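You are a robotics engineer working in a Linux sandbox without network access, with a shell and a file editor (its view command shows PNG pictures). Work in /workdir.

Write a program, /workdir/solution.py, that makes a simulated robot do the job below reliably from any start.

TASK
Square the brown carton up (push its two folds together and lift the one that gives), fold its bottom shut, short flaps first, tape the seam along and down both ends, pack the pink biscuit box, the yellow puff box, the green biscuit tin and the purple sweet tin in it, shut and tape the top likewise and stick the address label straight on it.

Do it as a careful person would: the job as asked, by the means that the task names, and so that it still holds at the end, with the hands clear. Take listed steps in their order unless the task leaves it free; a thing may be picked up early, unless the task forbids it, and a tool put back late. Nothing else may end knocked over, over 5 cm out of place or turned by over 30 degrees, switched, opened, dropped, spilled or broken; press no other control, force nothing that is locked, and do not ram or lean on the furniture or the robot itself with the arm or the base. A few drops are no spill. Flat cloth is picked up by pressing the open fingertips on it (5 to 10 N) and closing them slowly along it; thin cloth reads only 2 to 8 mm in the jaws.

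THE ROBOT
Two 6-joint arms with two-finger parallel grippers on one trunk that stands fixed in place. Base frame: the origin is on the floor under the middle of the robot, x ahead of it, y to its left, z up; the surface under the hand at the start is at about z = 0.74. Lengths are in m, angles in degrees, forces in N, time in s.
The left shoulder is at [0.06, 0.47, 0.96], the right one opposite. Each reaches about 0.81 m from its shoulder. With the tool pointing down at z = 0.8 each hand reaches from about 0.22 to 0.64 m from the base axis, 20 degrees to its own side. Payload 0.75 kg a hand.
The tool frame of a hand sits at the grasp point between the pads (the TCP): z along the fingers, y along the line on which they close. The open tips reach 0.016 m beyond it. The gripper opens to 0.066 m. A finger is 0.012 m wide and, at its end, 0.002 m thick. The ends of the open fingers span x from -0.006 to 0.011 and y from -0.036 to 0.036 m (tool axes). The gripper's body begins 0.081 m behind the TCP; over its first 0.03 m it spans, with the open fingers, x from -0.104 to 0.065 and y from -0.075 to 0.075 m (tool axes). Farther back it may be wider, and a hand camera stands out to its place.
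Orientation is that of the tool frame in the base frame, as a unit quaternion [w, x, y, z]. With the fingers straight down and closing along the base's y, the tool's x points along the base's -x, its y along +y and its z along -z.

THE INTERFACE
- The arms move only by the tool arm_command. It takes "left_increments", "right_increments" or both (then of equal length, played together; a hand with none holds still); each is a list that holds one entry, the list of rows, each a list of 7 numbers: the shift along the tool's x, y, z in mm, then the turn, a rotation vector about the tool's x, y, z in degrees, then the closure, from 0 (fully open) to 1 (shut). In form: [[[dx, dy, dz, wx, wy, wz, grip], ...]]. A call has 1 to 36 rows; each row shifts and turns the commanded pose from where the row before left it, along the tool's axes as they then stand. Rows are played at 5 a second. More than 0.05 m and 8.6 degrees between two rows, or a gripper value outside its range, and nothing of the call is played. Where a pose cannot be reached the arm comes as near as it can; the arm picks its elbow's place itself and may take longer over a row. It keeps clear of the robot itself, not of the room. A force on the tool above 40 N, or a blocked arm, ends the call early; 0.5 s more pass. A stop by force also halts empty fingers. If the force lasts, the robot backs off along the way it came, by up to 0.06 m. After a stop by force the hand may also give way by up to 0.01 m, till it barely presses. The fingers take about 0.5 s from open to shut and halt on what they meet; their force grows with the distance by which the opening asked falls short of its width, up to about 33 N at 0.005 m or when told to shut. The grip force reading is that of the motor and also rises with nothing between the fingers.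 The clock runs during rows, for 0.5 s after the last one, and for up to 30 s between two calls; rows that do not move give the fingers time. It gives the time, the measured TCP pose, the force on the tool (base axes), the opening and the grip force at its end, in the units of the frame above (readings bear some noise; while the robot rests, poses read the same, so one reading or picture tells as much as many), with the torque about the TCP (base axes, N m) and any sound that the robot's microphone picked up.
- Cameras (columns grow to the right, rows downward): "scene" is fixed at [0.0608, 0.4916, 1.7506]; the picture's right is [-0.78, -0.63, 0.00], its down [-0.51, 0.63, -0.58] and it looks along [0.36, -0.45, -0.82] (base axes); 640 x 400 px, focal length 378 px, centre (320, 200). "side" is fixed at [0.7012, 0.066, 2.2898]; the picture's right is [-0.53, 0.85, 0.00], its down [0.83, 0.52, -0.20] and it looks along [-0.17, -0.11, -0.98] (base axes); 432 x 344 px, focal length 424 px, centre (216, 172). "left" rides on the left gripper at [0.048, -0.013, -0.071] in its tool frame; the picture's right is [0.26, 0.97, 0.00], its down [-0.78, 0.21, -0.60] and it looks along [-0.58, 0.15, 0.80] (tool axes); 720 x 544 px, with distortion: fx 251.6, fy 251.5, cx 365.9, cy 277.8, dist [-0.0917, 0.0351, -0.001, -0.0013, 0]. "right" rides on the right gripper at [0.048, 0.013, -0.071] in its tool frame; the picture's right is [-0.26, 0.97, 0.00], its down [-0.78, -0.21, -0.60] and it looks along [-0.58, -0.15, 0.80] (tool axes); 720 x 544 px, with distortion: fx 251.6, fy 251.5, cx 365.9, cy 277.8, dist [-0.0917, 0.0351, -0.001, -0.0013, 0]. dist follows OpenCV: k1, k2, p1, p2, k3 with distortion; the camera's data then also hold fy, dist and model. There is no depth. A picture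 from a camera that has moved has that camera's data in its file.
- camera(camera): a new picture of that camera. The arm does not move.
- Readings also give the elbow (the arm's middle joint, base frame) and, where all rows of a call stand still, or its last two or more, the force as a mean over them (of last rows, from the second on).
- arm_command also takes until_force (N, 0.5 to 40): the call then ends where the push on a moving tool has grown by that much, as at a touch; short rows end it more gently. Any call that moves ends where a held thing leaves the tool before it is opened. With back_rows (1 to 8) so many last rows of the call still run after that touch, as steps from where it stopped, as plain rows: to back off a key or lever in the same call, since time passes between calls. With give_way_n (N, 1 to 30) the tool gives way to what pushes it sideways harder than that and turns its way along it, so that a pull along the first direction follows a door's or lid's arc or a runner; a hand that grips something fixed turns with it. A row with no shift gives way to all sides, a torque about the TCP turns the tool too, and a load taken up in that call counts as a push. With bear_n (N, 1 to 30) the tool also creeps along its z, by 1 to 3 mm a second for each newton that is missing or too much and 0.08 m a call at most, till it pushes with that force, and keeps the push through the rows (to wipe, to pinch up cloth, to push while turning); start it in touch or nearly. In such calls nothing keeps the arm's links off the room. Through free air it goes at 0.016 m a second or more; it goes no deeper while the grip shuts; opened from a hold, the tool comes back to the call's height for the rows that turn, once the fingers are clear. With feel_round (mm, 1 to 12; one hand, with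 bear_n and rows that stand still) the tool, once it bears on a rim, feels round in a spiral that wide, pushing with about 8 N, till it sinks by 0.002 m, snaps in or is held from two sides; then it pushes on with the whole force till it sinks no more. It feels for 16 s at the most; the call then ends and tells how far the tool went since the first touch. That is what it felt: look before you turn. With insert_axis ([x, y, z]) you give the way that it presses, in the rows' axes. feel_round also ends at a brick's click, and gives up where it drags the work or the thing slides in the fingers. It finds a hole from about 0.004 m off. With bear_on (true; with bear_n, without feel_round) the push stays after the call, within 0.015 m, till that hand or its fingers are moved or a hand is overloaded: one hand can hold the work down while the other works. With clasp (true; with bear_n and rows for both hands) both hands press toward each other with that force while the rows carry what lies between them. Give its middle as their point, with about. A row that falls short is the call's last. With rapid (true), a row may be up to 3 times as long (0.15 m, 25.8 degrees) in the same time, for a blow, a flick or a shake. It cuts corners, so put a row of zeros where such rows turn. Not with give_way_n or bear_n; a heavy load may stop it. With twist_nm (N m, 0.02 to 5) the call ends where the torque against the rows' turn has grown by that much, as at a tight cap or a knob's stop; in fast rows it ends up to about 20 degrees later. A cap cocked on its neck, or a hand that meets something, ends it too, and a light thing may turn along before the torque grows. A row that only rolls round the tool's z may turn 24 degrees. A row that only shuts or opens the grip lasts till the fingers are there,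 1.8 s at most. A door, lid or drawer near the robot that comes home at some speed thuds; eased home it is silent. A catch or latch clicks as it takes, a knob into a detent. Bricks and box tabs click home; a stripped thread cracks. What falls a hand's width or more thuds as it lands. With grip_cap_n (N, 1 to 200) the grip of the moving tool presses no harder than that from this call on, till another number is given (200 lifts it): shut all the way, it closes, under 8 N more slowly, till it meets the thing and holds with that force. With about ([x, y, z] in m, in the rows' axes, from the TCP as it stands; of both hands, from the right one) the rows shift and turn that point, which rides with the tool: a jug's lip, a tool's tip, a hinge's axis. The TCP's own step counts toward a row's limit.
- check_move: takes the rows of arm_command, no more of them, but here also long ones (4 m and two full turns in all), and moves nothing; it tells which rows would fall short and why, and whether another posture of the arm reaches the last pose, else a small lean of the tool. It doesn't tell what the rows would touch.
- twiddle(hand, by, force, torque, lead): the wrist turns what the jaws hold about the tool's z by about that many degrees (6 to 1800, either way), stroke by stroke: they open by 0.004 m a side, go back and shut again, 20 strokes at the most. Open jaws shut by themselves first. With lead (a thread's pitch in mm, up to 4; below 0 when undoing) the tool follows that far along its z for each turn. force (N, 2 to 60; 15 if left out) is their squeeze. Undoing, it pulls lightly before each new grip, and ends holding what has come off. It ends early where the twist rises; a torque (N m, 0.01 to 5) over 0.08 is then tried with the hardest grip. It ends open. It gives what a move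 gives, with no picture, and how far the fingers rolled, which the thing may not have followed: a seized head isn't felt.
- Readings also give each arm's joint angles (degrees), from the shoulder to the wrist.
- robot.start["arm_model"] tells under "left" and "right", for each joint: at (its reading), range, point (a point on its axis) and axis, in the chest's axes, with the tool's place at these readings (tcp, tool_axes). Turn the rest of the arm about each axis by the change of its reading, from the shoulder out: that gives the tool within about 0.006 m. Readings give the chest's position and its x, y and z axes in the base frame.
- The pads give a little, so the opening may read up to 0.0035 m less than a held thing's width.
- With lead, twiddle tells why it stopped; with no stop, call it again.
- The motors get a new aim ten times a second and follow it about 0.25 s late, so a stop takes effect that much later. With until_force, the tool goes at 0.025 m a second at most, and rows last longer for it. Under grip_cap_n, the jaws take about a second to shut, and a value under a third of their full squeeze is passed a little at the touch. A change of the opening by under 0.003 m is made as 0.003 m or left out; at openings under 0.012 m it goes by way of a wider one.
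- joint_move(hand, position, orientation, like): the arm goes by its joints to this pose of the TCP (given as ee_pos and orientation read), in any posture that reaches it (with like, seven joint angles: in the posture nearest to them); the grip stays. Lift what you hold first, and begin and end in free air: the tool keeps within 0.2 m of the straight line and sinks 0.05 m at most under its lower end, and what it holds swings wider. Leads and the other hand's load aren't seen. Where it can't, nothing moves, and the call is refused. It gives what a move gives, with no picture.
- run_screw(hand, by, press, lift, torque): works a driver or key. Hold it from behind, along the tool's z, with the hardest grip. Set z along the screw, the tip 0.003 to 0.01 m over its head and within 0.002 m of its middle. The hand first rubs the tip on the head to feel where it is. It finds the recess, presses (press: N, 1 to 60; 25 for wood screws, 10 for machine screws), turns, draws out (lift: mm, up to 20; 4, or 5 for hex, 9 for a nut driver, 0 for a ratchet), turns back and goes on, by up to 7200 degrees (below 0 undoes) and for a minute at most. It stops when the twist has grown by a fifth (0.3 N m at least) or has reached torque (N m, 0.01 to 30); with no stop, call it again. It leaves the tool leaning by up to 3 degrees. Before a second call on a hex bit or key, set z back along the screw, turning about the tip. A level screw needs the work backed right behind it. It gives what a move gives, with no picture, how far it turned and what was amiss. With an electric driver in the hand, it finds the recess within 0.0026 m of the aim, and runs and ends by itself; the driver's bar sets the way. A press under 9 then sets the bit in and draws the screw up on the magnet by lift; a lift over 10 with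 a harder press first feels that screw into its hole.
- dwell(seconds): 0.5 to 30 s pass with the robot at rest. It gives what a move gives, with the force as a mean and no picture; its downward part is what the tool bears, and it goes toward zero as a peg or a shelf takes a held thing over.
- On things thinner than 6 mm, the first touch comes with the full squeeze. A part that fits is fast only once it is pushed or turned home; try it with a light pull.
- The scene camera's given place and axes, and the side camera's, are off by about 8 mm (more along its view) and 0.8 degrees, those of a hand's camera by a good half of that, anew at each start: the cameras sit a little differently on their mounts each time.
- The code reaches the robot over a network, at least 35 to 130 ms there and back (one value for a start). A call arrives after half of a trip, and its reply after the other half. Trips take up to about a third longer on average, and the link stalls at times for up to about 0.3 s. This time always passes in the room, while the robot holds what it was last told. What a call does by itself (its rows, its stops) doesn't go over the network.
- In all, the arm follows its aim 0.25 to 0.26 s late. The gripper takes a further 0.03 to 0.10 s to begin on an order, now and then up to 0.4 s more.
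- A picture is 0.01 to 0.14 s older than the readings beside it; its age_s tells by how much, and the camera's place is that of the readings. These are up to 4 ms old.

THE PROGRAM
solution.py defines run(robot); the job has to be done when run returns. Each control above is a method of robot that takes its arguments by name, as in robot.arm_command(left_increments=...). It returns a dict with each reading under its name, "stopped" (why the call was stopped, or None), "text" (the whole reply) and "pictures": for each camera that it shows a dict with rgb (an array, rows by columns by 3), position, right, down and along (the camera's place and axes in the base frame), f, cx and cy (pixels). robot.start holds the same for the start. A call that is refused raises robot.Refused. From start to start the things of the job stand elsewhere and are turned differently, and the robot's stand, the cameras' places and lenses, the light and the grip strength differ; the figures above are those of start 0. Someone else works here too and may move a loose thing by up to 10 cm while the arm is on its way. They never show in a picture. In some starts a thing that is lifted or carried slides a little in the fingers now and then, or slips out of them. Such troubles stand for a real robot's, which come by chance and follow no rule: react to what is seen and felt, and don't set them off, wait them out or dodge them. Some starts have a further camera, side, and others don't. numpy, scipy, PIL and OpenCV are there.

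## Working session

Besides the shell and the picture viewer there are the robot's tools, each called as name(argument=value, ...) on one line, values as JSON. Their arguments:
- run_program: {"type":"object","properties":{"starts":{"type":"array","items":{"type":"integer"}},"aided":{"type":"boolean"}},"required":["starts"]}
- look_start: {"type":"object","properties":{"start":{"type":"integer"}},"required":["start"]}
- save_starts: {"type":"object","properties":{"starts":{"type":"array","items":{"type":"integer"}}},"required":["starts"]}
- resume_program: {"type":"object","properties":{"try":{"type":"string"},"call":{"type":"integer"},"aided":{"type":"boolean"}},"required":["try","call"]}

Start 0 reads:
clock: 0.0
left_ee_pos: [0.3467, 0.2324, 1.0751]
left_orientation: [-0.006, 0.001, 1.0, 0.004]
left_wrist_force: [-0.1, 0.5, -0.4]
left_ft_torque: [0.0, 0.03, 0.0]
left_width: 0.066
left_grip_force: 0.0
left_joint angles: [39.6, 3.1, 0.0, 83.4, 0.1, 94.4, 39.4]
left_elbow: [0.118, 0.4219, 1.2558]
right_ee_pos: [0.2827, -0.0558, 1.0533]
right_orientation: [-0.003, -0.003, 1.0, -0.007]
right_wrist_force: [-0.2, -0.5, 0.6]
right_ft_torque: [0.03, 0.04, 0.02]
right_width: 0.066
right_grip_force: 0.0
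right_joint angles: [61.7, 24.0, 0.0, 57.7, 0.1, 99.2, 61.4]
right_elbow: [0.1441, -0.3148, 1.2099]
chest position: [-0.0001, -0.0, 0.9602]
chest axes: [[1.0, 0.0, 0.0], [0.0, 1.0, 0.0], [0.0, 0.0, 1.0]]
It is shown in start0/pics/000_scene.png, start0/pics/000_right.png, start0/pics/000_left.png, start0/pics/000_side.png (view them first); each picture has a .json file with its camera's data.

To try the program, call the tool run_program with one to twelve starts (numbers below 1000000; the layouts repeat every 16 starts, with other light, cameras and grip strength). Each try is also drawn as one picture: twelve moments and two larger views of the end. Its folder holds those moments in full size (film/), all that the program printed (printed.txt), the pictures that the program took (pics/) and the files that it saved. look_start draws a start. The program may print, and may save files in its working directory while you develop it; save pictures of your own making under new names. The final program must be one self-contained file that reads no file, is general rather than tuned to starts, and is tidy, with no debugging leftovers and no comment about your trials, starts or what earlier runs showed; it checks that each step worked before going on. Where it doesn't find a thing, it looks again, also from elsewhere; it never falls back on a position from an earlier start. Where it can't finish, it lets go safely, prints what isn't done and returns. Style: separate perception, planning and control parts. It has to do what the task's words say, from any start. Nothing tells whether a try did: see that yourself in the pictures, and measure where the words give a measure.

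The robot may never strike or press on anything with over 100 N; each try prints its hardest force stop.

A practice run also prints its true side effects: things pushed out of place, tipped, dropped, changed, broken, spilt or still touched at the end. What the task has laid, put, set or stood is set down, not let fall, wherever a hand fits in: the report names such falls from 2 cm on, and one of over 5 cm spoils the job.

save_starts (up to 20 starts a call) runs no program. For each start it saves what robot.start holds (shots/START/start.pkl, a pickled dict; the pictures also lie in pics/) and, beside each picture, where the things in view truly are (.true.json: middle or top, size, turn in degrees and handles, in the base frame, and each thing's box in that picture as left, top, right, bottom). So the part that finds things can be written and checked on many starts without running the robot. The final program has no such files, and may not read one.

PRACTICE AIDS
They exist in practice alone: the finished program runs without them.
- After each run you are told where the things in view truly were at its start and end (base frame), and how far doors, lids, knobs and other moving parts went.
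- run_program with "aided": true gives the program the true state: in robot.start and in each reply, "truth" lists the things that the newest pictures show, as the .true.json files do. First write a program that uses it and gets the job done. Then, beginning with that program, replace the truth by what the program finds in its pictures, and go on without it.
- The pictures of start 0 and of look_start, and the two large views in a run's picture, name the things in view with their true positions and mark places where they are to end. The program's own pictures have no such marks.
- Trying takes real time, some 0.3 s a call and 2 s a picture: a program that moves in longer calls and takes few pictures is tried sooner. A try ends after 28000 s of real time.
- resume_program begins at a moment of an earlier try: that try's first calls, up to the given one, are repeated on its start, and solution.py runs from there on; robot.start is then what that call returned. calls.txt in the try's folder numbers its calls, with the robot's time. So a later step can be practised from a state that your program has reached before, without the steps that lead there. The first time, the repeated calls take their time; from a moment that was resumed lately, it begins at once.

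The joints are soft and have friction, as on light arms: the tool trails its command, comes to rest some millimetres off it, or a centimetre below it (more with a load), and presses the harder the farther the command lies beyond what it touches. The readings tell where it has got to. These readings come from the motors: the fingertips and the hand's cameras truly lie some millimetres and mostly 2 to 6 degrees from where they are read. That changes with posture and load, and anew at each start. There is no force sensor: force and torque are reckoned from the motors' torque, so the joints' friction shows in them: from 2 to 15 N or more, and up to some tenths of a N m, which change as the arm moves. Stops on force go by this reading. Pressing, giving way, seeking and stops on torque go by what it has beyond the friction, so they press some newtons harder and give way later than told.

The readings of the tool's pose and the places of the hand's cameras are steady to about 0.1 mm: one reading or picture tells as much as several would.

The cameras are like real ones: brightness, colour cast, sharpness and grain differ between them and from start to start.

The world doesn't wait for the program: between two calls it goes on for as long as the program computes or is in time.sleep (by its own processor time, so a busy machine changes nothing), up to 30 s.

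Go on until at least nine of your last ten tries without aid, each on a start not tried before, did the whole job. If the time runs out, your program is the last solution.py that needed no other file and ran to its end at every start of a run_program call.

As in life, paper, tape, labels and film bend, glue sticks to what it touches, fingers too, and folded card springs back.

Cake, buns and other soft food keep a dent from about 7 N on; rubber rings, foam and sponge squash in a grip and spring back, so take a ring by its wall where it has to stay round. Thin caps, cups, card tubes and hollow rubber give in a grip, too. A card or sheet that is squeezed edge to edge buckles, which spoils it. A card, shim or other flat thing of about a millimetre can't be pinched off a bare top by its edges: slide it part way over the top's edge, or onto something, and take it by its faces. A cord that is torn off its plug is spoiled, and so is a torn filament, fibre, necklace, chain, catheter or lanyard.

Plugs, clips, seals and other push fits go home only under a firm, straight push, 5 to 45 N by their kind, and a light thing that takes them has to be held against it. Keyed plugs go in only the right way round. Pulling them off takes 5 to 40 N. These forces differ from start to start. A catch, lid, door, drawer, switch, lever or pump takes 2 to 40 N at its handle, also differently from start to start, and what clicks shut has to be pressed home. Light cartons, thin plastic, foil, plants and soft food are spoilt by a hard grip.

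```bash
cd /workdir; ls -laR . | head -50; cat start0/pics/*.json; nproc; free -g; python3 -V
```

```text
.:
total 16
drwxr-xr-x  4 agent agent 4096 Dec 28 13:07 .
drwxr-xr-x 22 root  root  4096 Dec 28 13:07 ..
drwxr-xr-x  2 agent agent 4096 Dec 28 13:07 pics
drwxr-xr-x  3 agent agent 4096 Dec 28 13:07 start0

./pics:
total 8
drwxr-xr-x 2 agent agent 4096 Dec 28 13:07 .
drwxr-xr-x 4 agent agent 4096 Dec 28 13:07 ..

./start0:
total 12
drwxr-xr-x 3 agent agent 4096 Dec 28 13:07 .
drwxr-xr-x 4 agent agent 4096 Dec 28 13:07 ..
drwxr-xr-x 2 agent agent 4096 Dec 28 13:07 pics

./start0/pics:
total 1764
drwxr-xr-x 2 agent agent   4096 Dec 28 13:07 .
drwxr-xr-x 3 agent agent   4096 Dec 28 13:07 ..
-rw-r--r-- 1 agent agent    276 Jan  1  1970 000_left.json
-rw-r--r-- 1 agent agent 504099 Jan  1  1970 000_left.png
-rw-r--r-- 1 agent agent    278 Jan  1  1970 000_right.json
-rw-r--r-- 1 agent agent 542047 Jan  1  1970 000_right.png
-rw-r--r-- 1 agent agent    199 Jan  1  1970 000_scene.json
-rw-r--r-- 1 agent agent 439953 Jan  1  1970 000_scene.png
-rw-r--r-- 1 agent agent    194 Jan  1  1970 000_side.json
-rw-r--r-- 1 agent agent 285801 Jan  1  1970 000_side.png
{"position": [0.2989, 0.2201, 1.1469], "right": [-0.2536, 0.9673, 0.0106], "down": [0.7837, 0.1991, 0.5883], "along": [0.567, 0.1575, -0.8085], "f": 251.6, "cx": 365.9, "cy": 277.8, "fy": 251.5, "dist": [-0.0917, 0.0351, -0.001, -0.0013, 0], "model": "radial", "age_s": 0.031}{"position": [0.2355, -0.0421, 1.1241], "right": [0.251, 0.9679, -0.0158], "down": [0.7819, -0.1931, 0.5927], "along": [0.5706, -0.161, -0.8052], "f": 251.6, "cx": 365.9, "cy": 277.8, "fy": 251.5, "dist": [-0.0917, 0.0351, -0.001, -0.0013, 0], "model": "radial", "age_s": 0.038}{"position": [0.0608, 0.4916, 1.7506], "right": [-0.7771, -0.6294, 0.0], "down":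 [-0.5139, 0.6344, -0.5774], "along": [0.3634, -0.4487, -0.8165], "f": 377.6, "cx": 320.0, "cy": 200.0, "age_s": 0.024}{"position": [0.7012, 0.066, 2.2898], "right": [-0.5298, 0.8481, 0.0], "down": [0.8306, 0.5189, -0.202], "along": [-0.1713, -0.107, -0.9794], "f": 424.1, "cx": 216.0, "cy": 172.0, "age_s": 0.02}2
               total        used        free      shared  buff/cache   available
Mem:               3           0           3           0           0           3
Swap:              0           0           0
Python 3.13.15
```

View /workdir/start0/pics/000_scene.png

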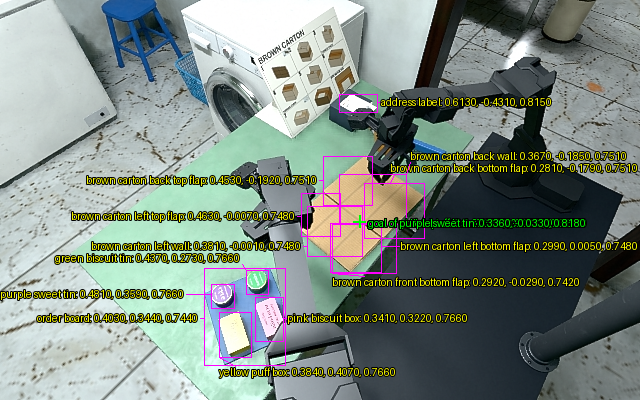

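View /workdir/start0/pics/000_side.png

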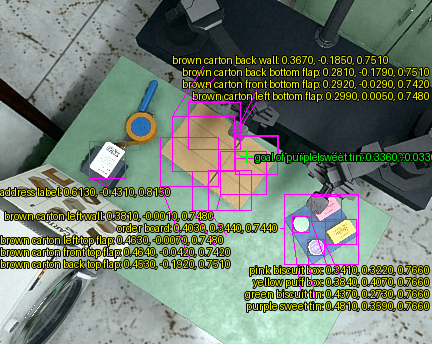

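View /workdir/start0/pics/000_left.png

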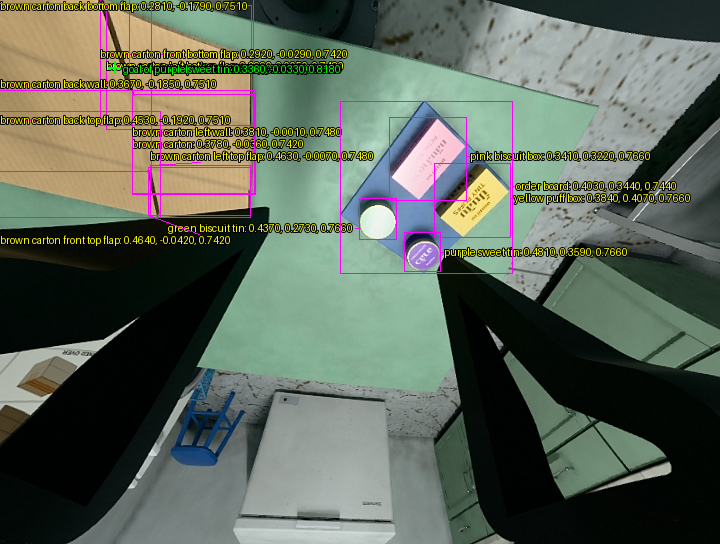

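View /workdir/start0/pics/000_right.png

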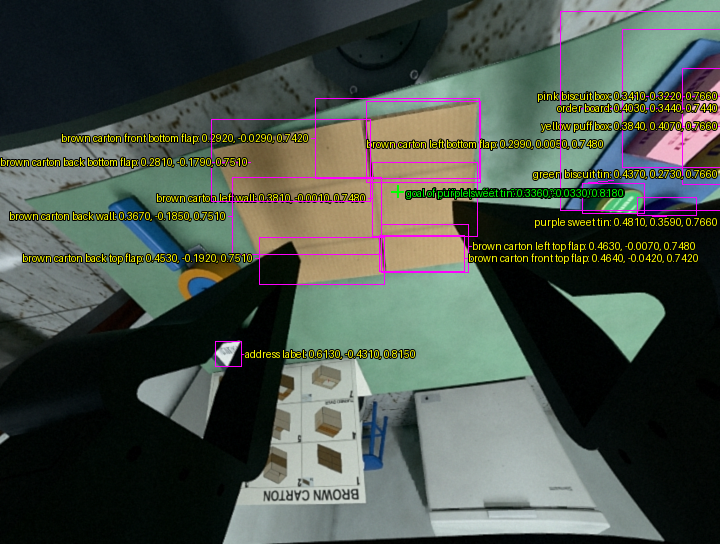

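save_starts(starts=[0,1,2,3,4,5,6,7,8,9,10,11,12,13,14,15])

```text
shots/0: start.pkl, pics/000_scene.true.json, pics/000_right.true.json, pics/000_left.true.json, pics/000_side.true.json
shots/1: start.pkl, pics/000_scene.true.json, pics/000_right.true.json, pics/000_left.true.json, pics/000_side.true.json
shots/2: start.pkl, pics/000_scene.true.json, pics/000_right.true.json, pics/000_left.true.json, pics/000_side.true.json
shots/3: start.pkl, pics/000_scene.true.json, pics/000_right.true.json, pics/000_left.true.json, pics/000_side.true.json
shots/4: start.pkl, pics/000_scene.true.json, pics/000_right.true.json, pics/000_left.true.json, pics/000_side.true.json
shots/5: start.pkl, pics/000_scene.true.json, pics/000_right.true.json, pics/000_left.true.json, pics/000_side.true.json
shots/6: start.pkl, pics/000_scene.true.json, pics/000_right.true.json, pics/000_left.true.json, pics/000_side.true.json
shots/7: start.pkl, pics/000_scene.true.json, pics/000_right.true.json, pics/000_left.true.json, pics/000_side.true.json
shots/8: start.pkl, pics/000_scene.true.json, pics/000_right.true.json, pics/000_left.true.json, pics/000_side.true.json
shots/9: start.pkl, pics/000_scene.true.json, pics/000_right.true.json, pics/000_left.true.json, pics/000_side.true.json
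shots/10: start.pkl, pics/000_scene.true.json, pics/000_right.true.json, pics/000_left.true.json, pics/000_side.true.json
shots/11: start.pkl, pics/000_scene.true.json, pics/000_right.true.json, pics/000_left.true.json, pics/000_side.true.json
shots/12: start.pkl, pics/000_scene.true.json, pics/000_right.true.json, pics/000_left.true.json, pics/000_side.true.json
shots/13: start.pkl, pics/000_scene.true.json, pics/000_right.true.json, pics/000_left.true.json, pics/000_side.true.json
shots/14: start.pkl, pics/000_scene.true.json, pics/000_right.true.json, pics/000_left.true.json, pics/000_side.true.json
shots/15: start.pkl, pics/000_scene.true.json, pics/000_right.true.json, pics/000_left.true.json, pics/000_side.true.json
```

```bash
cd /workdir; ls -R shots/0; cat shots/0/pics/000_scene.true.json; echo; python3 -c "
import pickle
d=pickle.load(open('shots/0/start.pkl','rb'))
for k,v in d.items():
    if k=='pictures':
        for c,p in v.items():
            print(c,{a:(b if a!='rgb' else b.shape) for a,b in p.items()})
    else: print(k,repr(v))
"; pip list 2>/dev/null
```

```text
shots/0:
pics
start.pkl

shots/0/pics:
000_left.json
000_left.png
000_left.true.json
000_right.json
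000_right.png
000_right.true.json
000_scene.json
000_scene.png
000_scene.true.json
000_side.json
000_side.png
000_side.true.json
{"time_s": 0.0, "things": [{"name": "brown carton", "centre": [0.378, -0.036, 0.742], "size": [0.22, 0.096, 0.004], "yaw": -94.0, "tilt": 0, "foot_top_z": [0.74, 0.743]}, {"name": "pink biscuit box", "centre": [0.341, 0.322, 0.766], "size": [0.09, 0.052, 0.036], "yaw": -27.0, "tilt": 0, "foot_top_z": [0.748, 0.784], "box": [255, 297, 283, 341]}, {"name": "brown carton inside", "top": [0.336, -0.033, 0.818], "size": [0.208, 0.138], "yaw": -94.0}, {"name": "yellow puff box", "centre": [0.384, 0.407, 0.766], "size": [0.09, 0.052, 0.036], "yaw": -27.0, "tilt": 0, "foot_top_z": [0.748, 0.784], "box": [219, 312, 251, 357]}, {"name": "green biscuit tin", "centre": [0.437, 0.273, 0.766], "size": [0.056, 0.056, 0.037], "yaw": -27.0, "tilt": 0, "foot_top_z": [0.748, 0.785], "box": [246, 270, 268, 294]}, {"name": "purple sweet tin", "centre": [0.481, 0.359, 0.766], "size": [0.056, 0.056, 0.037], "yaw": -27.0, "tilt": 0, "foot_top_z": [0.748, 0.785], "box": [211, 284, 234, 308]}, {"name": "address label", "centre": [0.613, -0.431, 0.815], "size": [0.076, 0.114, 0.0], "yaw": -90.0, "tilt": 0, "foot_top_z": [0.814, 0.816], "box": [339, 94, 377, 112]}, {"name": "brown carton left bottom flap", "centre": [0.299, 0.005, 0.748], "handles": [[0.267, -0.016, 0.749]], "moves": "turns", "axis": [-0.08, -1.0, 0.03], "pivot": [0.337, 0.002, 0.748], "now": 0.0, "shut_open": [90.0, 0.0], "box": [330, 223, 381, 272]}, {"name": "brown carton front bottom flap", "centre": [0.292, -0.029, 0.742], "handles": [[0.265, 0.009, 0.742]], "moves": "turns", "axis": [0.08, 1.0, 0.0], "pivot": [0.33, -0.032, 0.742], "now": 0.0, "shut_open": [90.0, 0.0], "box": [332, 224, 396, 273]},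 {"name": "brown carton left wall", "centre": [0.381, -0.001, 0.748], "moves": "turns", "axis": [-1.0, 0.08, 0.0], "pivot": [0.375, -0.076, 0.749], "now": 2.0, "shut_open": [90.0, 0.0], "box": [307, 206, 362, 256]}, {"name": "brown carton back bottom flap", "centre": [0.281, -0.179, 0.751], "handles": [[0.248, -0.212, 0.751]], "moves": "turns", "axis": [-0.08, -1.0, 0.0], "pivot": [0.319, -0.182, 0.751], "now": 0.0, "shut_open": [90.0, 0.0], "box": [364, 183, 424, 238]}, {"name": "brown carton back wall", "centre": [0.367, -0.185, 0.751], "moves": "turns", "axis": [-1.0, 0.08, 0.0], "pivot": [0.358, -0.295, 0.749], "now": 178.0, "shut_open": [90.0, 0.0], "box": [339, 174, 406, 224]}, {"name": "order board", "centre": [0.403, 0.344, 0.744], "size": [0.2, 0.19, 0.008], "yaw": -27.0, "tilt": 0, "foot_top_z": [0.74, 0.748], "box": [204, 268, 285, 365]}, {"name": "brown carton left top flap", "centre": [0.463, -0.007, 0.748], "handles": [[0.493, -0.009, 0.748]], "moves": "turns", "axis": [0.08, 1.0, -0.03], "pivot": [0.425, -0.004, 0.748], "now": 0.0, "shut_open": [90.0, 0.0], "box": [301, 193, 340, 236]}, {"name": "brown carton front top flap", "centre": [0.464, -0.042, 0.742], "handles": [[0.494, -0.045, 0.742]], "moves": "turns", "axis": [-0.08, -1.0, 0.0], "pivot": [0.426, -0.04, 0.742], "now": 0.0, "shut_open": [90.0, 0.0]}, {"name": "brown carton back top flap", "centre": [0.453, -0.192, 0.751], "handles": [[0.483, -0.194, 0.751]], "moves": "turns", "axis": [0.08, 1.0, 0.0], "pivot": [0.415, -0.189, 0.751], "now": 0.0, "shut_open": [90.0, 0.0], "box": [323, 156, 372, 205]}]}
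stopped None
text 'clock: 0.0\nleft_ee_pos: [0.3467, 0.2324, 1.0751]\nleft_orientation: [-0.006, 0.001, 1.0, 0.004]\nleft_wrist_force: [-0.1, 0.5, -0.4]\nleft_ft_torque: [0.0, 0.03, 0.0]\nleft_width: 0.066\nleft_grip_force: 0.0\nleft_joint angles: [39.6, 3.1, 0.0, 83.4, 0.1, 94.4, 39.4]\nleft_elbow: [0.118, 0.4219, 1.2558]\nright_ee_pos: [0.2827, -0.0558, 1.0533]\nright_orientation: [-0.003, -0.003, 1.0, -0.007]\nright_wrist_force: [-0.2, -0.5, 0.6]\nright_ft_torque: [0.03, 0.04, 0.02]\nright_width: 0.066\nright_grip_force: 0.0\nright_joint angles: [61.7, 24.0, 0.0, 57.7, 0.1, 99.2, 61.4]\nright_elbow: [0.1441, -0.3148, 1.2099]\nchest position: [-0.0001, -0.0, 0.9602]\nchest axes: [[1.0, 0.0, 0.0], [0.0, 1.0, 0.0], [0.0, 0.0, 1.0]]'
clock 0.0
left_ee_pos [0.3467, 0.2324, 1.0751]
left_orientation [-0.006, 0.001, 1.0, 0.004]
left_wrist_force [-0.1, 0.5, -0.4]
left_ft_torque [0.0, 0.03, 0.0]
left_width 0.066
left_grip_force 0.0
left_joint angles [39.6, 3.1, 0.0, 83.4, 0.1, 94.4, 39.4]
left_elbow [0.118, 0.4219, 1.2558]
right_ee_pos [0.2827, -0.0558, 1.0533]
right_orientation [-0.003, -0.003, 1.0, -0.007]
right_wrist_force [-0.2, -0.5, 0.6]
right_ft_torque [0.03, 0.04, 0.02]
right_width 0.066
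right_grip_force 0.0
right_joint angles [61.7, 24.0, 0.0, 57.7, 0.1, 99.2, 61.4]
right_elbow [0.1441, -0.3148, 1.2099]
chest position [-0.0001, -0.0, 0.9602]
chest axes [[1.0, 0.0, 0.0], [0.0, 1.0, 0.0], [0.0, 0.0, 1.0]]
scene {'position': array([0.0608, 0.4916, 1.7506]), 'right': array([-0.7771, -0.6294,  0.    ]), 'down': array([-0.5139,  0.6344, -0.5774]), 'along': array([ 0.3634, -0.4487, -0.8165]), 'f': 377.6, 'cx': 320.0, 'cy': 200.0, 'age_s': 0.024, 'rgb': (400, 640, 3)}
right {'position': array([ 0.2355, -0.0421,  1.1241]), 'right': array([ 0.251 ,  0.9679, -0.0158]), 'down': array([ 0.7819, -0.1931,  0.5927]), 'along': array([ 0.5706, -0.161 , -0.8052]), 'f': 251.6, 'cx': 365.9, 'cy': 277.8, 'fy': 251.5, 'dist': array([-0.0917,  0.0351, -0.001 , -0.0013,  0.    ]), 'model': 'radial', 'age_s': 0.038, 'rgb': (544, 720, 3)}
left {'position': array([0.2989, 0.2201, 1.1469]), 'right': array([-0.2536,  0.9673,  0.0106]), 'down': array([0.7837, 0.1991, 0.5883]), 'along': array([ 0.567 ,  0.1575, -0.8085]), 'f': 251.6, 'cx': 365.9, 'cy': 277.8, 'fy': 251.5, 'dist': array([-0.0917,  0.0351, -0.001 , -0.0013,  0.    ]), 'model': 'radial', 'age_s': 0.031, 'rgb': (544, 720, 3)}
side {'position': array([0.7012, 0.066 , 2.2898]), 'right': array([-0.5298,  0.8481,  0.    ]), 'down': array([ 0.8306,  0.5189, -0.202 ]), 'along': array([-0.1713, -0.107 , -0.9794]), 'f': 424.1, 'cx': 216.0, 'cy': 172.0, 'age_s': 0.02, 'rgb': (344, 432, 3)}
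arm_model {'left': {'at': [39.58, 3.08, 0.0, 83.38, 0.11, 94.39, 39.4], 'range': [[-175.0, 175.0], [-104.0, 70.0], [0.0, 0.0], [2.0, 178.0], [-175.0, 175.0], [-105.0, 126.0], [-175.0, 175.0]], 'point': [[0.06, 0.47, -0.0481], [0.06, 0.47, 0.0], [0.06, 0.47, 0.0], [0.1183, 0.4218, 0.2964], [0.2721, 0.2946, 0.3087], [0.349, 0.231, 0.3149], [0.3477, 0.2319, 0.2101]], 'axis': [[0.0, 0.0, -1.0], [0.6372, 0.7707, 0.0], [0.0, 0.0, 0.0], [0.6372, 0.7707, 0.0], [-0.7692, 0.636, -0.0617], [0.6373, 0.7706, -0.0019], [0.0127, -0.008, 0.9999]], 'slides': [False, False, False, False, False, False, False], 'tcp': [0.3466, 0.2326, 0.1151], 'tool_axes': [[-0.9999, 0.0025, 0.0119], [0.0026, 1.0, 0.008], [-0.0119, 0.008, -0.9999]]}, 'right': {'at': [61.7, 24.04, 0.0, 57.69, 0.07, 99.18, 61.39], 'range': [[-175.0, 175.0], [-104.0, 70.0], [0.0, 0.0], [2.0, 178.0], [-175.0, 175.0], [-105.0, 126.0], [-175.0, 175.0]], 'point': [[0.06, -0.47, -0.048], [0.06, -0.47, 0.0], [0.06, -0.47, 0.0], [0.1437, -0.3145, 0.2497], [0.2375, -0.1402, 0.2785], [0.2844, -0.0531, 0.2929], [0.2835, -0.0545, 0.1882]], 'axis': [[0.0, 0.0, 1.0], [-0.8805, 0.474, 0.0], [0.0, 0.0, 0.0], [-0.8805, 0.474, 0.0], [0.4691, 0.8713, 0.1438], [-0.8806, 0.4739, 0.0012], [-0.0086, -0.0134, -0.9999]], 'slides': [False, False, False, False, False, False, False], 'tcp': [0.2828, -0.0558, 0.0932], 'tool_axes': [[-1.0, -0.0047, 0.0078], [-0.0048, 0.9999, -0.0134], [-0.0078, -0.0134, -0.9999]]}}
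```

```bash
cd /workdir; python3 -c "
import json,glob
for s in range(16):
    print('---',s)
    seen={}
    for f in sorted(glob.glob(f'shots/{s}/pics/*.true.json')):
        for t in json.load(open(f))['things']:
            seen.setdefault(t['name'],t)
    for n,t in seen.items():
        if 'flap' in n or 'wall' in n: continue
        print(n,{k:v for k,v in t.items() if k not in('name','box','tilt','foot_top_z')})
print(seen.keys())
"; python3 -c "
import numpy,scipy,cv2,PIL;print(numpy.__version__,scipy.__version__,cv2.__version__,PIL.__version__)
try:
    import mujoco; print('mujoco')
except Exception as e: print(e)
try:
    import matplotlib; print('mpl')
except Exception as e: print(e)
"
```

```text
--- 0
brown carton {'centre': [0.378, -0.036, 0.742], 'size': [0.22, 0.096, 0.004], 'yaw': -94.0}
pink biscuit box {'centre': [0.341, 0.322, 0.766], 'size': [0.09, 0.052, 0.036], 'yaw': -27.0}
brown carton inside {'top': [0.336, -0.033, 0.818], 'size': [0.208, 0.138], 'yaw': -94.0}
yellow puff box {'centre': [0.384, 0.407, 0.766], 'size': [0.09, 0.052, 0.036], 'yaw': -27.0}
green biscuit tin {'centre': [0.437, 0.273, 0.766], 'size': [0.056, 0.056, 0.037], 'yaw': -27.0}
purple sweet tin {'centre': [0.481, 0.359, 0.766], 'size': [0.056, 0.056, 0.037], 'yaw': -27.0}
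address label {'centre': [0.613, -0.431, 0.815], 'size': [0.076, 0.114, 0.0], 'yaw': -90.0}
order board {'centre': [0.403, 0.344, 0.744], 'size': [0.2, 0.19, 0.008], 'yaw': -27.0}
--- 1
brown carton {'centre': [0.481, 0.003, 0.742], 'size': [0.22, 0.096, 0.004], 'yaw': -82.0}
pink biscuit box {'centre': [0.494, 0.38, 0.766], 'size': [0.09, 0.052, 0.036], 'yaw': 162.0}
brown carton inside {'top': [0.439, -0.003, 0.818], 'size': [0.208, 0.138], 'yaw': -82.0}
yellow puff box {'centre': [0.465, 0.289, 0.766], 'size': [0.09, 0.052, 0.036], 'yaw': 162.0}
green biscuit tin {'centre': [0.391, 0.413, 0.766], 'size': [0.056, 0.056, 0.037], 'yaw': 162.0}
purple sweet tin {'centre': [0.362, 0.322, 0.766], 'size': [0.056, 0.056, 0.037], 'yaw': 162.0}
address label {'centre': [0.674, -0.299, 0.815], 'size': [0.076, 0.114, 0.0], 'yaw': -92.0}
order board {'centre': [0.437, 0.348, 0.744], 'size': [0.2, 0.19, 0.008], 'yaw': 162.0}
--- 2
brown carton {'centre': [0.45, 0.045, 0.742], 'size': [0.22, 0.096, 0.004], 'yaw': -90.0}
pink biscuit box {'centre': [0.372, 0.39, 0.766], 'size': [0.09, 0.052, 0.036], 'yaw': -90.0}
brown carton inside {'top': [0.407, 0.045, 0.818], 'size': [0.208, 0.138], 'yaw': -90.0}
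yellow puff box {'centre': [0.468, 0.39, 0.766], 'size': [0.09, 0.052, 0.036], 'yaw': -90.0}
green biscuit tin {'centre': [0.372, 0.282, 0.766], 'size': [0.056, 0.056, 0.037], 'yaw': -90.0}
purple sweet tin {'centre': [0.468, 0.282, 0.766], 'size': [0.056, 0.056, 0.037], 'yaw': -90.0}
address label {'centre': [0.654, -0.345, 0.815], 'size': [0.076, 0.114, 0.0], 'yaw': -90.0}
order board {'centre': [0.42, 0.345, 0.744], 'size': [0.2, 0.19, 0.008], 'yaw': -90.0}
--- 3
brown carton {'centre': [0.458, 0.082, 0.742], 'size': [0.22, 0.096, 0.004], 'yaw': -90.0}
pink biscuit box {'centre': [0.493, 0.305, 0.766], 'size': [0.09, 0.052, 0.036], 'yaw': 55.0}
brown carton inside {'top': [0.416, 0.082, 0.818], 'size': [0.208, 0.138], 'yaw': -90.0}
yellow puff box {'centre': [0.414, 0.36, 0.766], 'size': [0.09, 0.052, 0.036], 'yaw': 55.0}
green biscuit tin {'centre': [0.555, 0.393, 0.766], 'size': [0.056, 0.056, 0.037], 'yaw': 55.0}
purple sweet tin {'centre': [0.477, 0.448, 0.766], 'size': [0.056, 0.056, 0.037], 'yaw': 55.0}
address label {'centre': [0.666, -0.426, 0.815], 'size': [0.076, 0.114, 0.0], 'yaw': -98.0}
order board {'centre': [0.479, 0.369, 0.744], 'size': [0.2, 0.19, 0.008], 'yaw': 55.0}
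--- 4
brown carton {'centre': [0.497, 0.041, 0.742], 'size': [0.22, 0.096, 0.004], 'yaw': -128.0}
pink biscuit box {'centre': [0.5, 0.385, 0.766], 'size': [0.09, 0.052, 0.036], 'yaw': 125.0}
brown carton inside {'top': [0.463, 0.067, 0.818], 'size': [0.208, 0.138], 'yaw': -128.0}
yellow puff box {'centre': [0.422, 0.329, 0.766], 'size': [0.09, 0.052, 0.036], 'yaw': 125.0}
green biscuit tin {'centre': [0.438, 0.473, 0.766], 'size': [0.056, 0.056, 0.037], 'yaw': 125.0}
purple sweet tin {'centre': [0.359, 0.417, 0.766], 'size': [0.056, 0.056, 0.037], 'yaw': 125.0}
address label {'centre': [0.663, -0.33, 0.815], 'size': [0.076, 0.114, 0.0], 'yaw': -89.0}
order board {'centre': [0.435, 0.394, 0.744], 'size': [0.2, 0.19, 0.008], 'yaw': 125.0}
--- 5
brown carton {'centre': [0.361, 0.01, 0.742], 'size': [0.22, 0.096, 0.004], 'yaw': -92.0}
pink biscuit box {'centre': [0.347, 0.359, 0.766], 'size': [0.09, 0.052, 0.036], 'yaw': -81.0}
brown carton inside {'top': [0.319, 0.011, 0.818], 'size': [0.208, 0.138], 'yaw': -92.0}
yellow puff box {'centre': [0.442, 0.374, 0.766], 'size': [0.09, 0.052, 0.036], 'yaw': -81.0}
green biscuit tin {'centre': [0.364, 0.252, 0.766], 'size': [0.056, 0.056, 0.037], 'yaw': -81.0}
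purple sweet tin {'centre': [0.459, 0.267, 0.766], 'size': [0.056, 0.056, 0.037], 'yaw': -81.0}
address label {'centre': [0.57, -0.331, 0.815], 'size': [0.076, 0.114, 0.0], 'yaw': -89.0}
order board {'centre': [0.402, 0.322, 0.744], 'size': [0.2, 0.19, 0.008], 'yaw': -81.0}
--- 6
brown carton {'centre': [0.471, 0.01, 0.742], 'size': [0.22, 0.096, 0.004], 'yaw': -116.0}
pink biscuit box {'centre': [0.492, 0.281, 0.766], 'size': [0.09, 0.052, 0.036], 'yaw': 33.0}
brown carton inside {'top': [0.433, 0.028, 0.818], 'size': [0.208, 0.138], 'yaw': -116.0}
yellow puff box {'centre': [0.439, 0.361, 0.766], 'size': [0.09, 0.052, 0.036], 'yaw': 33.0}
green biscuit tin {'centre': [0.582, 0.34, 0.766], 'size': [0.056, 0.056, 0.037], 'yaw': 33.0}
purple sweet tin {'centre': [0.53, 0.42, 0.766], 'size': [0.056, 0.056, 0.037], 'yaw': 33.0}
address label {'centre': [0.673, -0.36, 0.815], 'size': [0.076, 0.114, 0.0], 'yaw': -92.0}
order board {'centre': [0.503, 0.346, 0.744], 'size': [0.2, 0.19, 0.008], 'yaw': 33.0}
--- 7
brown carton {'centre': [0.311, 0.059, 0.742], 'size': [0.22, 0.096, 0.004], 'yaw': -63.0}
pink biscuit box {'centre': [0.457, 0.376, 0.766], 'size': [0.09, 0.052, 0.036], 'yaw': 152.0}
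brown carton inside {'top': [0.274, 0.04, 0.818], 'size': [0.208, 0.138], 'yaw': -63.0}
yellow puff box {'centre': [0.412, 0.291, 0.766], 'size': [0.09, 0.052, 0.036], 'yaw': 152.0}
green biscuit tin {'centre': [0.361, 0.426, 0.766], 'size': [0.056, 0.056, 0.037], 'yaw': 152.0}
purple sweet tin {'centre': [0.316, 0.341, 0.766], 'size': [0.056, 0.056, 0.037], 'yaw': 152.0}
address label {'centre': [0.568, -0.416, 0.815], 'size': [0.076, 0.114, 0.0], 'yaw': -97.0}
order board {'centre': [0.394, 0.354, 0.744], 'size': [0.2, 0.19, 0.008], 'yaw': 152.0}
--- 8
brown carton {'centre': [0.342, 0.026, 0.742], 'size': [0.22, 0.096, 0.004], 'yaw': -60.0}
pink biscuit box {'centre': [0.287, 0.351, 0.766], 'size': [0.09, 0.052, 0.036], 'yaw': 0.0}
brown carton inside {'top': [0.306, 0.005, 0.818], 'size': [0.208, 0.138], 'yaw': -60.0}
yellow puff box {'centre': [0.288, 0.447, 0.766], 'size': [0.09, 0.052, 0.036], 'yaw': 0.0}
green biscuit tin {'centre': [0.395, 0.351, 0.766], 'size': [0.056, 0.056, 0.037], 'yaw': 0.0}
purple sweet tin {'centre': [0.396, 0.447, 0.766], 'size': [0.056, 0.056, 0.037], 'yaw': 0.0}
address label {'centre': [0.558, -0.341, 0.815], 'size': [0.076, 0.114, 0.0], 'yaw': -89.0}
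order board {'centre': [0.333, 0.399, 0.744], 'size': [0.2, 0.19, 0.008], 'yaw': 0.0}
--- 9
brown carton {'centre': [0.401, 0.11, 0.742], 'size': [0.22, 0.096, 0.004], 'yaw': -117.0}
pink biscuit box {'centre': [0.434, 0.437, 0.766], 'size': [0.09, 0.052, 0.036], 'yaw': 173.0}
brown carton inside {'top': [0.363, 0.129, 0.818], 'size': [0.208, 0.138], 'yaw': -117.0}
yellow puff box {'centre': [0.423, 0.342, 0.766], 'size': [0.09, 0.052, 0.036], 'yaw': 173.0}
green biscuit tin {'centre': [0.327, 0.449, 0.766], 'size': [0.056, 0.056, 0.037], 'yaw': 173.0}
purple sweet tin {'centre': [0.316, 0.354, 0.766], 'size': [0.056, 0.056, 0.037], 'yaw': 173.0}
address label {'centre': [0.565, -0.326, 0.815], 'size': [0.076, 0.114, 0.0], 'yaw': -85.0}
order board {'centre': [0.384, 0.394, 0.744], 'size': [0.2, 0.19, 0.008], 'yaw': 173.0}
--- 10
brown carton {'centre': [0.45, 0.045, 0.742], 'size': [0.22, 0.096, 0.004], 'yaw': -90.0}
pink biscuit box {'centre': [0.356, 0.342, 0.766], 'size': [0.09, 0.052, 0.036], 'yaw': -11.0}
brown carton inside {'top': [0.407, 0.045, 0.818], 'size': [0.208, 0.138], 'yaw': -90.0}
yellow puff box {'centre': [0.374, 0.436, 0.766], 'size': [0.09, 0.052, 0.036], 'yaw': -11.0}
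green biscuit tin {'centre': [0.462, 0.322, 0.766], 'size': [0.056, 0.056, 0.037], 'yaw': -11.0}
purple sweet tin {'centre': [0.48, 0.416, 0.766], 'size': [0.056, 0.056, 0.037], 'yaw': -11.0}
address label {'centre': [0.654, -0.345, 0.815], 'size': [0.076, 0.114, 0.0], 'yaw': -90.0}
order board {'centre': [0.409, 0.381, 0.744], 'size': [0.2, 0.19, 0.008], 'yaw': -11.0}
--- 11
brown carton {'centre': [0.397, -0.093, 0.742], 'size': [0.22, 0.096, 0.004], 'yaw': -82.0}
pink biscuit box {'centre': [0.44, 0.286, 0.766], 'size': [0.09, 0.052, 0.036], 'yaw': 80.0}
brown carton inside {'top': [0.355, -0.098, 0.818], 'size': [0.208, 0.138], 'yaw': -82.0}
yellow puff box {'centre': [0.346, 0.304, 0.766], 'size': [0.09, 0.052, 0.036], 'yaw': 80.0}
green biscuit tin {'centre': [0.46, 0.392, 0.766], 'size': [0.056, 0.056, 0.037], 'yaw': 80.0}
purple sweet tin {'centre': [0.365, 0.41, 0.766], 'size': [0.056, 0.056, 0.037], 'yaw': 80.0}
address label {'centre': [0.575, -0.398, 0.815], 'size': [0.076, 0.114, 0.0], 'yaw': -90.0}
order board {'centre': [0.401, 0.339, 0.744], 'size': [0.2, 0.19, 0.008], 'yaw': 80.0}
--- 12
brown carton {'centre': [0.423, -0.004, 0.742], 'size': [0.22, 0.096, 0.004], 'yaw': -90.0}
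pink biscuit box {'centre': [0.319, 0.374, 0.766], 'size': [0.09, 0.052, 0.036], 'yaw': -38.0}
brown carton inside {'top': [0.381, -0.004, 0.818], 'size': [0.208, 0.138], 'yaw': -90.0}
yellow puff box {'centre': [0.378, 0.449, 0.766], 'size': [0.09, 0.052, 0.036], 'yaw': -38.0}
green biscuit tin {'centre': [0.403, 0.307, 0.766], 'size': [0.056, 0.056, 0.037], 'yaw': -38.0}
purple sweet tin {'centre': [0.463, 0.382, 0.766], 'size': [0.056, 0.056, 0.037], 'yaw': -38.0}
address label {'centre': [0.619, -0.403, 0.815], 'size': [0.076, 0.114, 0.0], 'yaw': -93.0}
--- 13
brown carton {'centre': [0.436, -0.028, 0.742], 'size': [0.22, 0.096, 0.004], 'yaw': -121.0}
pink biscuit box {'centre': [0.422, 0.458, 0.766], 'size': [0.09, 0.052, 0.036], 'yaw': -158.0}
brown carton inside {'top': [0.4, -0.007, 0.818], 'size': [0.208, 0.138], 'yaw': -121.0}
yellow puff box {'centre': [0.458, 0.369, 0.766], 'size': [0.09, 0.052, 0.036], 'yaw': -158.0}
green biscuit tin {'centre': [0.322, 0.417, 0.766], 'size': [0.056, 0.056, 0.037], 'yaw': -158.0}
purple sweet tin {'centre': [0.358, 0.328, 0.766], 'size': [0.056, 0.056, 0.037], 'yaw': -158.0}
address label {'centre': [0.619, -0.408, 0.815], 'size': [0.076, 0.114, 0.0], 'yaw': -88.0}
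order board {'centre': [0.399, 0.397, 0.744], 'size': [0.2, 0.19, 0.008], 'yaw': -158.0}
--- 14
brown carton {'centre': [0.433, 0.021, 0.742], 'size': [0.22, 0.096, 0.004], 'yaw': -81.0}
pink biscuit box {'centre': [0.411, 0.399, 0.766], 'size': [0.09, 0.052, 0.036], 'yaw': -103.0}
brown carton inside {'top': [0.391, 0.014, 0.818], 'size': [0.208, 0.138], 'yaw': -81.0}
yellow puff box {'centre': [0.505, 0.377, 0.766], 'size': [0.09, 0.052, 0.036], 'yaw': -103.0}
green biscuit tin {'centre': [0.387, 0.293, 0.766], 'size': [0.056, 0.056, 0.037], 'yaw': -103.0}
purple sweet tin {'centre': [0.481, 0.272, 0.766], 'size': [0.056, 0.056, 0.037], 'yaw': -103.0}
address label {'centre': [0.669, -0.38, 0.815], 'size': [0.076, 0.114, 0.0], 'yaw': -92.0}
order board {'centre': [0.448, 0.344, 0.744], 'size': [0.2, 0.19, 0.008], 'yaw': -103.0}
--- 15
brown carton {'centre': [0.478, 0.012, 0.742], 'size': [0.22, 0.096, 0.004], 'yaw': -100.0}
pink biscuit box {'centre': [0.376, 0.378, 0.766], 'size': [0.09, 0.052, 0.036], 'yaw': -80.0}
brown carton inside {'top': [0.437, 0.019, 0.818], 'size': [0.208, 0.138], 'yaw': -100.0}
yellow puff box {'centre': [0.471, 0.394, 0.766], 'size': [0.09, 0.052, 0.036], 'yaw': -80.0}
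green biscuit tin {'centre': [0.394, 0.271, 0.766], 'size': [0.056, 0.056, 0.037], 'yaw': -80.0}
purple sweet tin {'centre': [0.489, 0.288, 0.766], 'size': [0.056, 0.056, 0.037], 'yaw': -80.0}
address label {'centre': [0.667, -0.483, 0.815], 'size': [0.076, 0.114, 0.0], 'yaw': -92.0}
order board {'centre': [0.431, 0.341, 0.744], 'size': [0.2, 0.19, 0.008], 'yaw': -80.0}
dict_keys(['brown carton', 'pink biscuit box', 'brown carton inside', 'yellow puff box', 'green biscuit tin', 'purple sweet tin', 'address label', 'brown carton back bottom flap', 'brown carton front bottom flap', 'brown carton left bottom flap', 'brown carton back wall', 'brown carton left wall', 'order board', 'brown carton back top flap', 'brown carton front top flap', 'brown carton left top flap'])
2.3.5 1.16.1 4.12.0 12.3.0
mujoco
No module named 'matplotlib'
```

```bash
cd /workdir; mkdir -p v; python3 -c "
from PIL import Image
W=Image.new('RGB',(640*3,400*3))
for i in range(9):
    W.paste(Image.open(f'shots/{i}/pics/000_scene.png'),(640*(i%3),400*(i//3)))
W.save('v/a.png')
"
```

```text
(no output)
```

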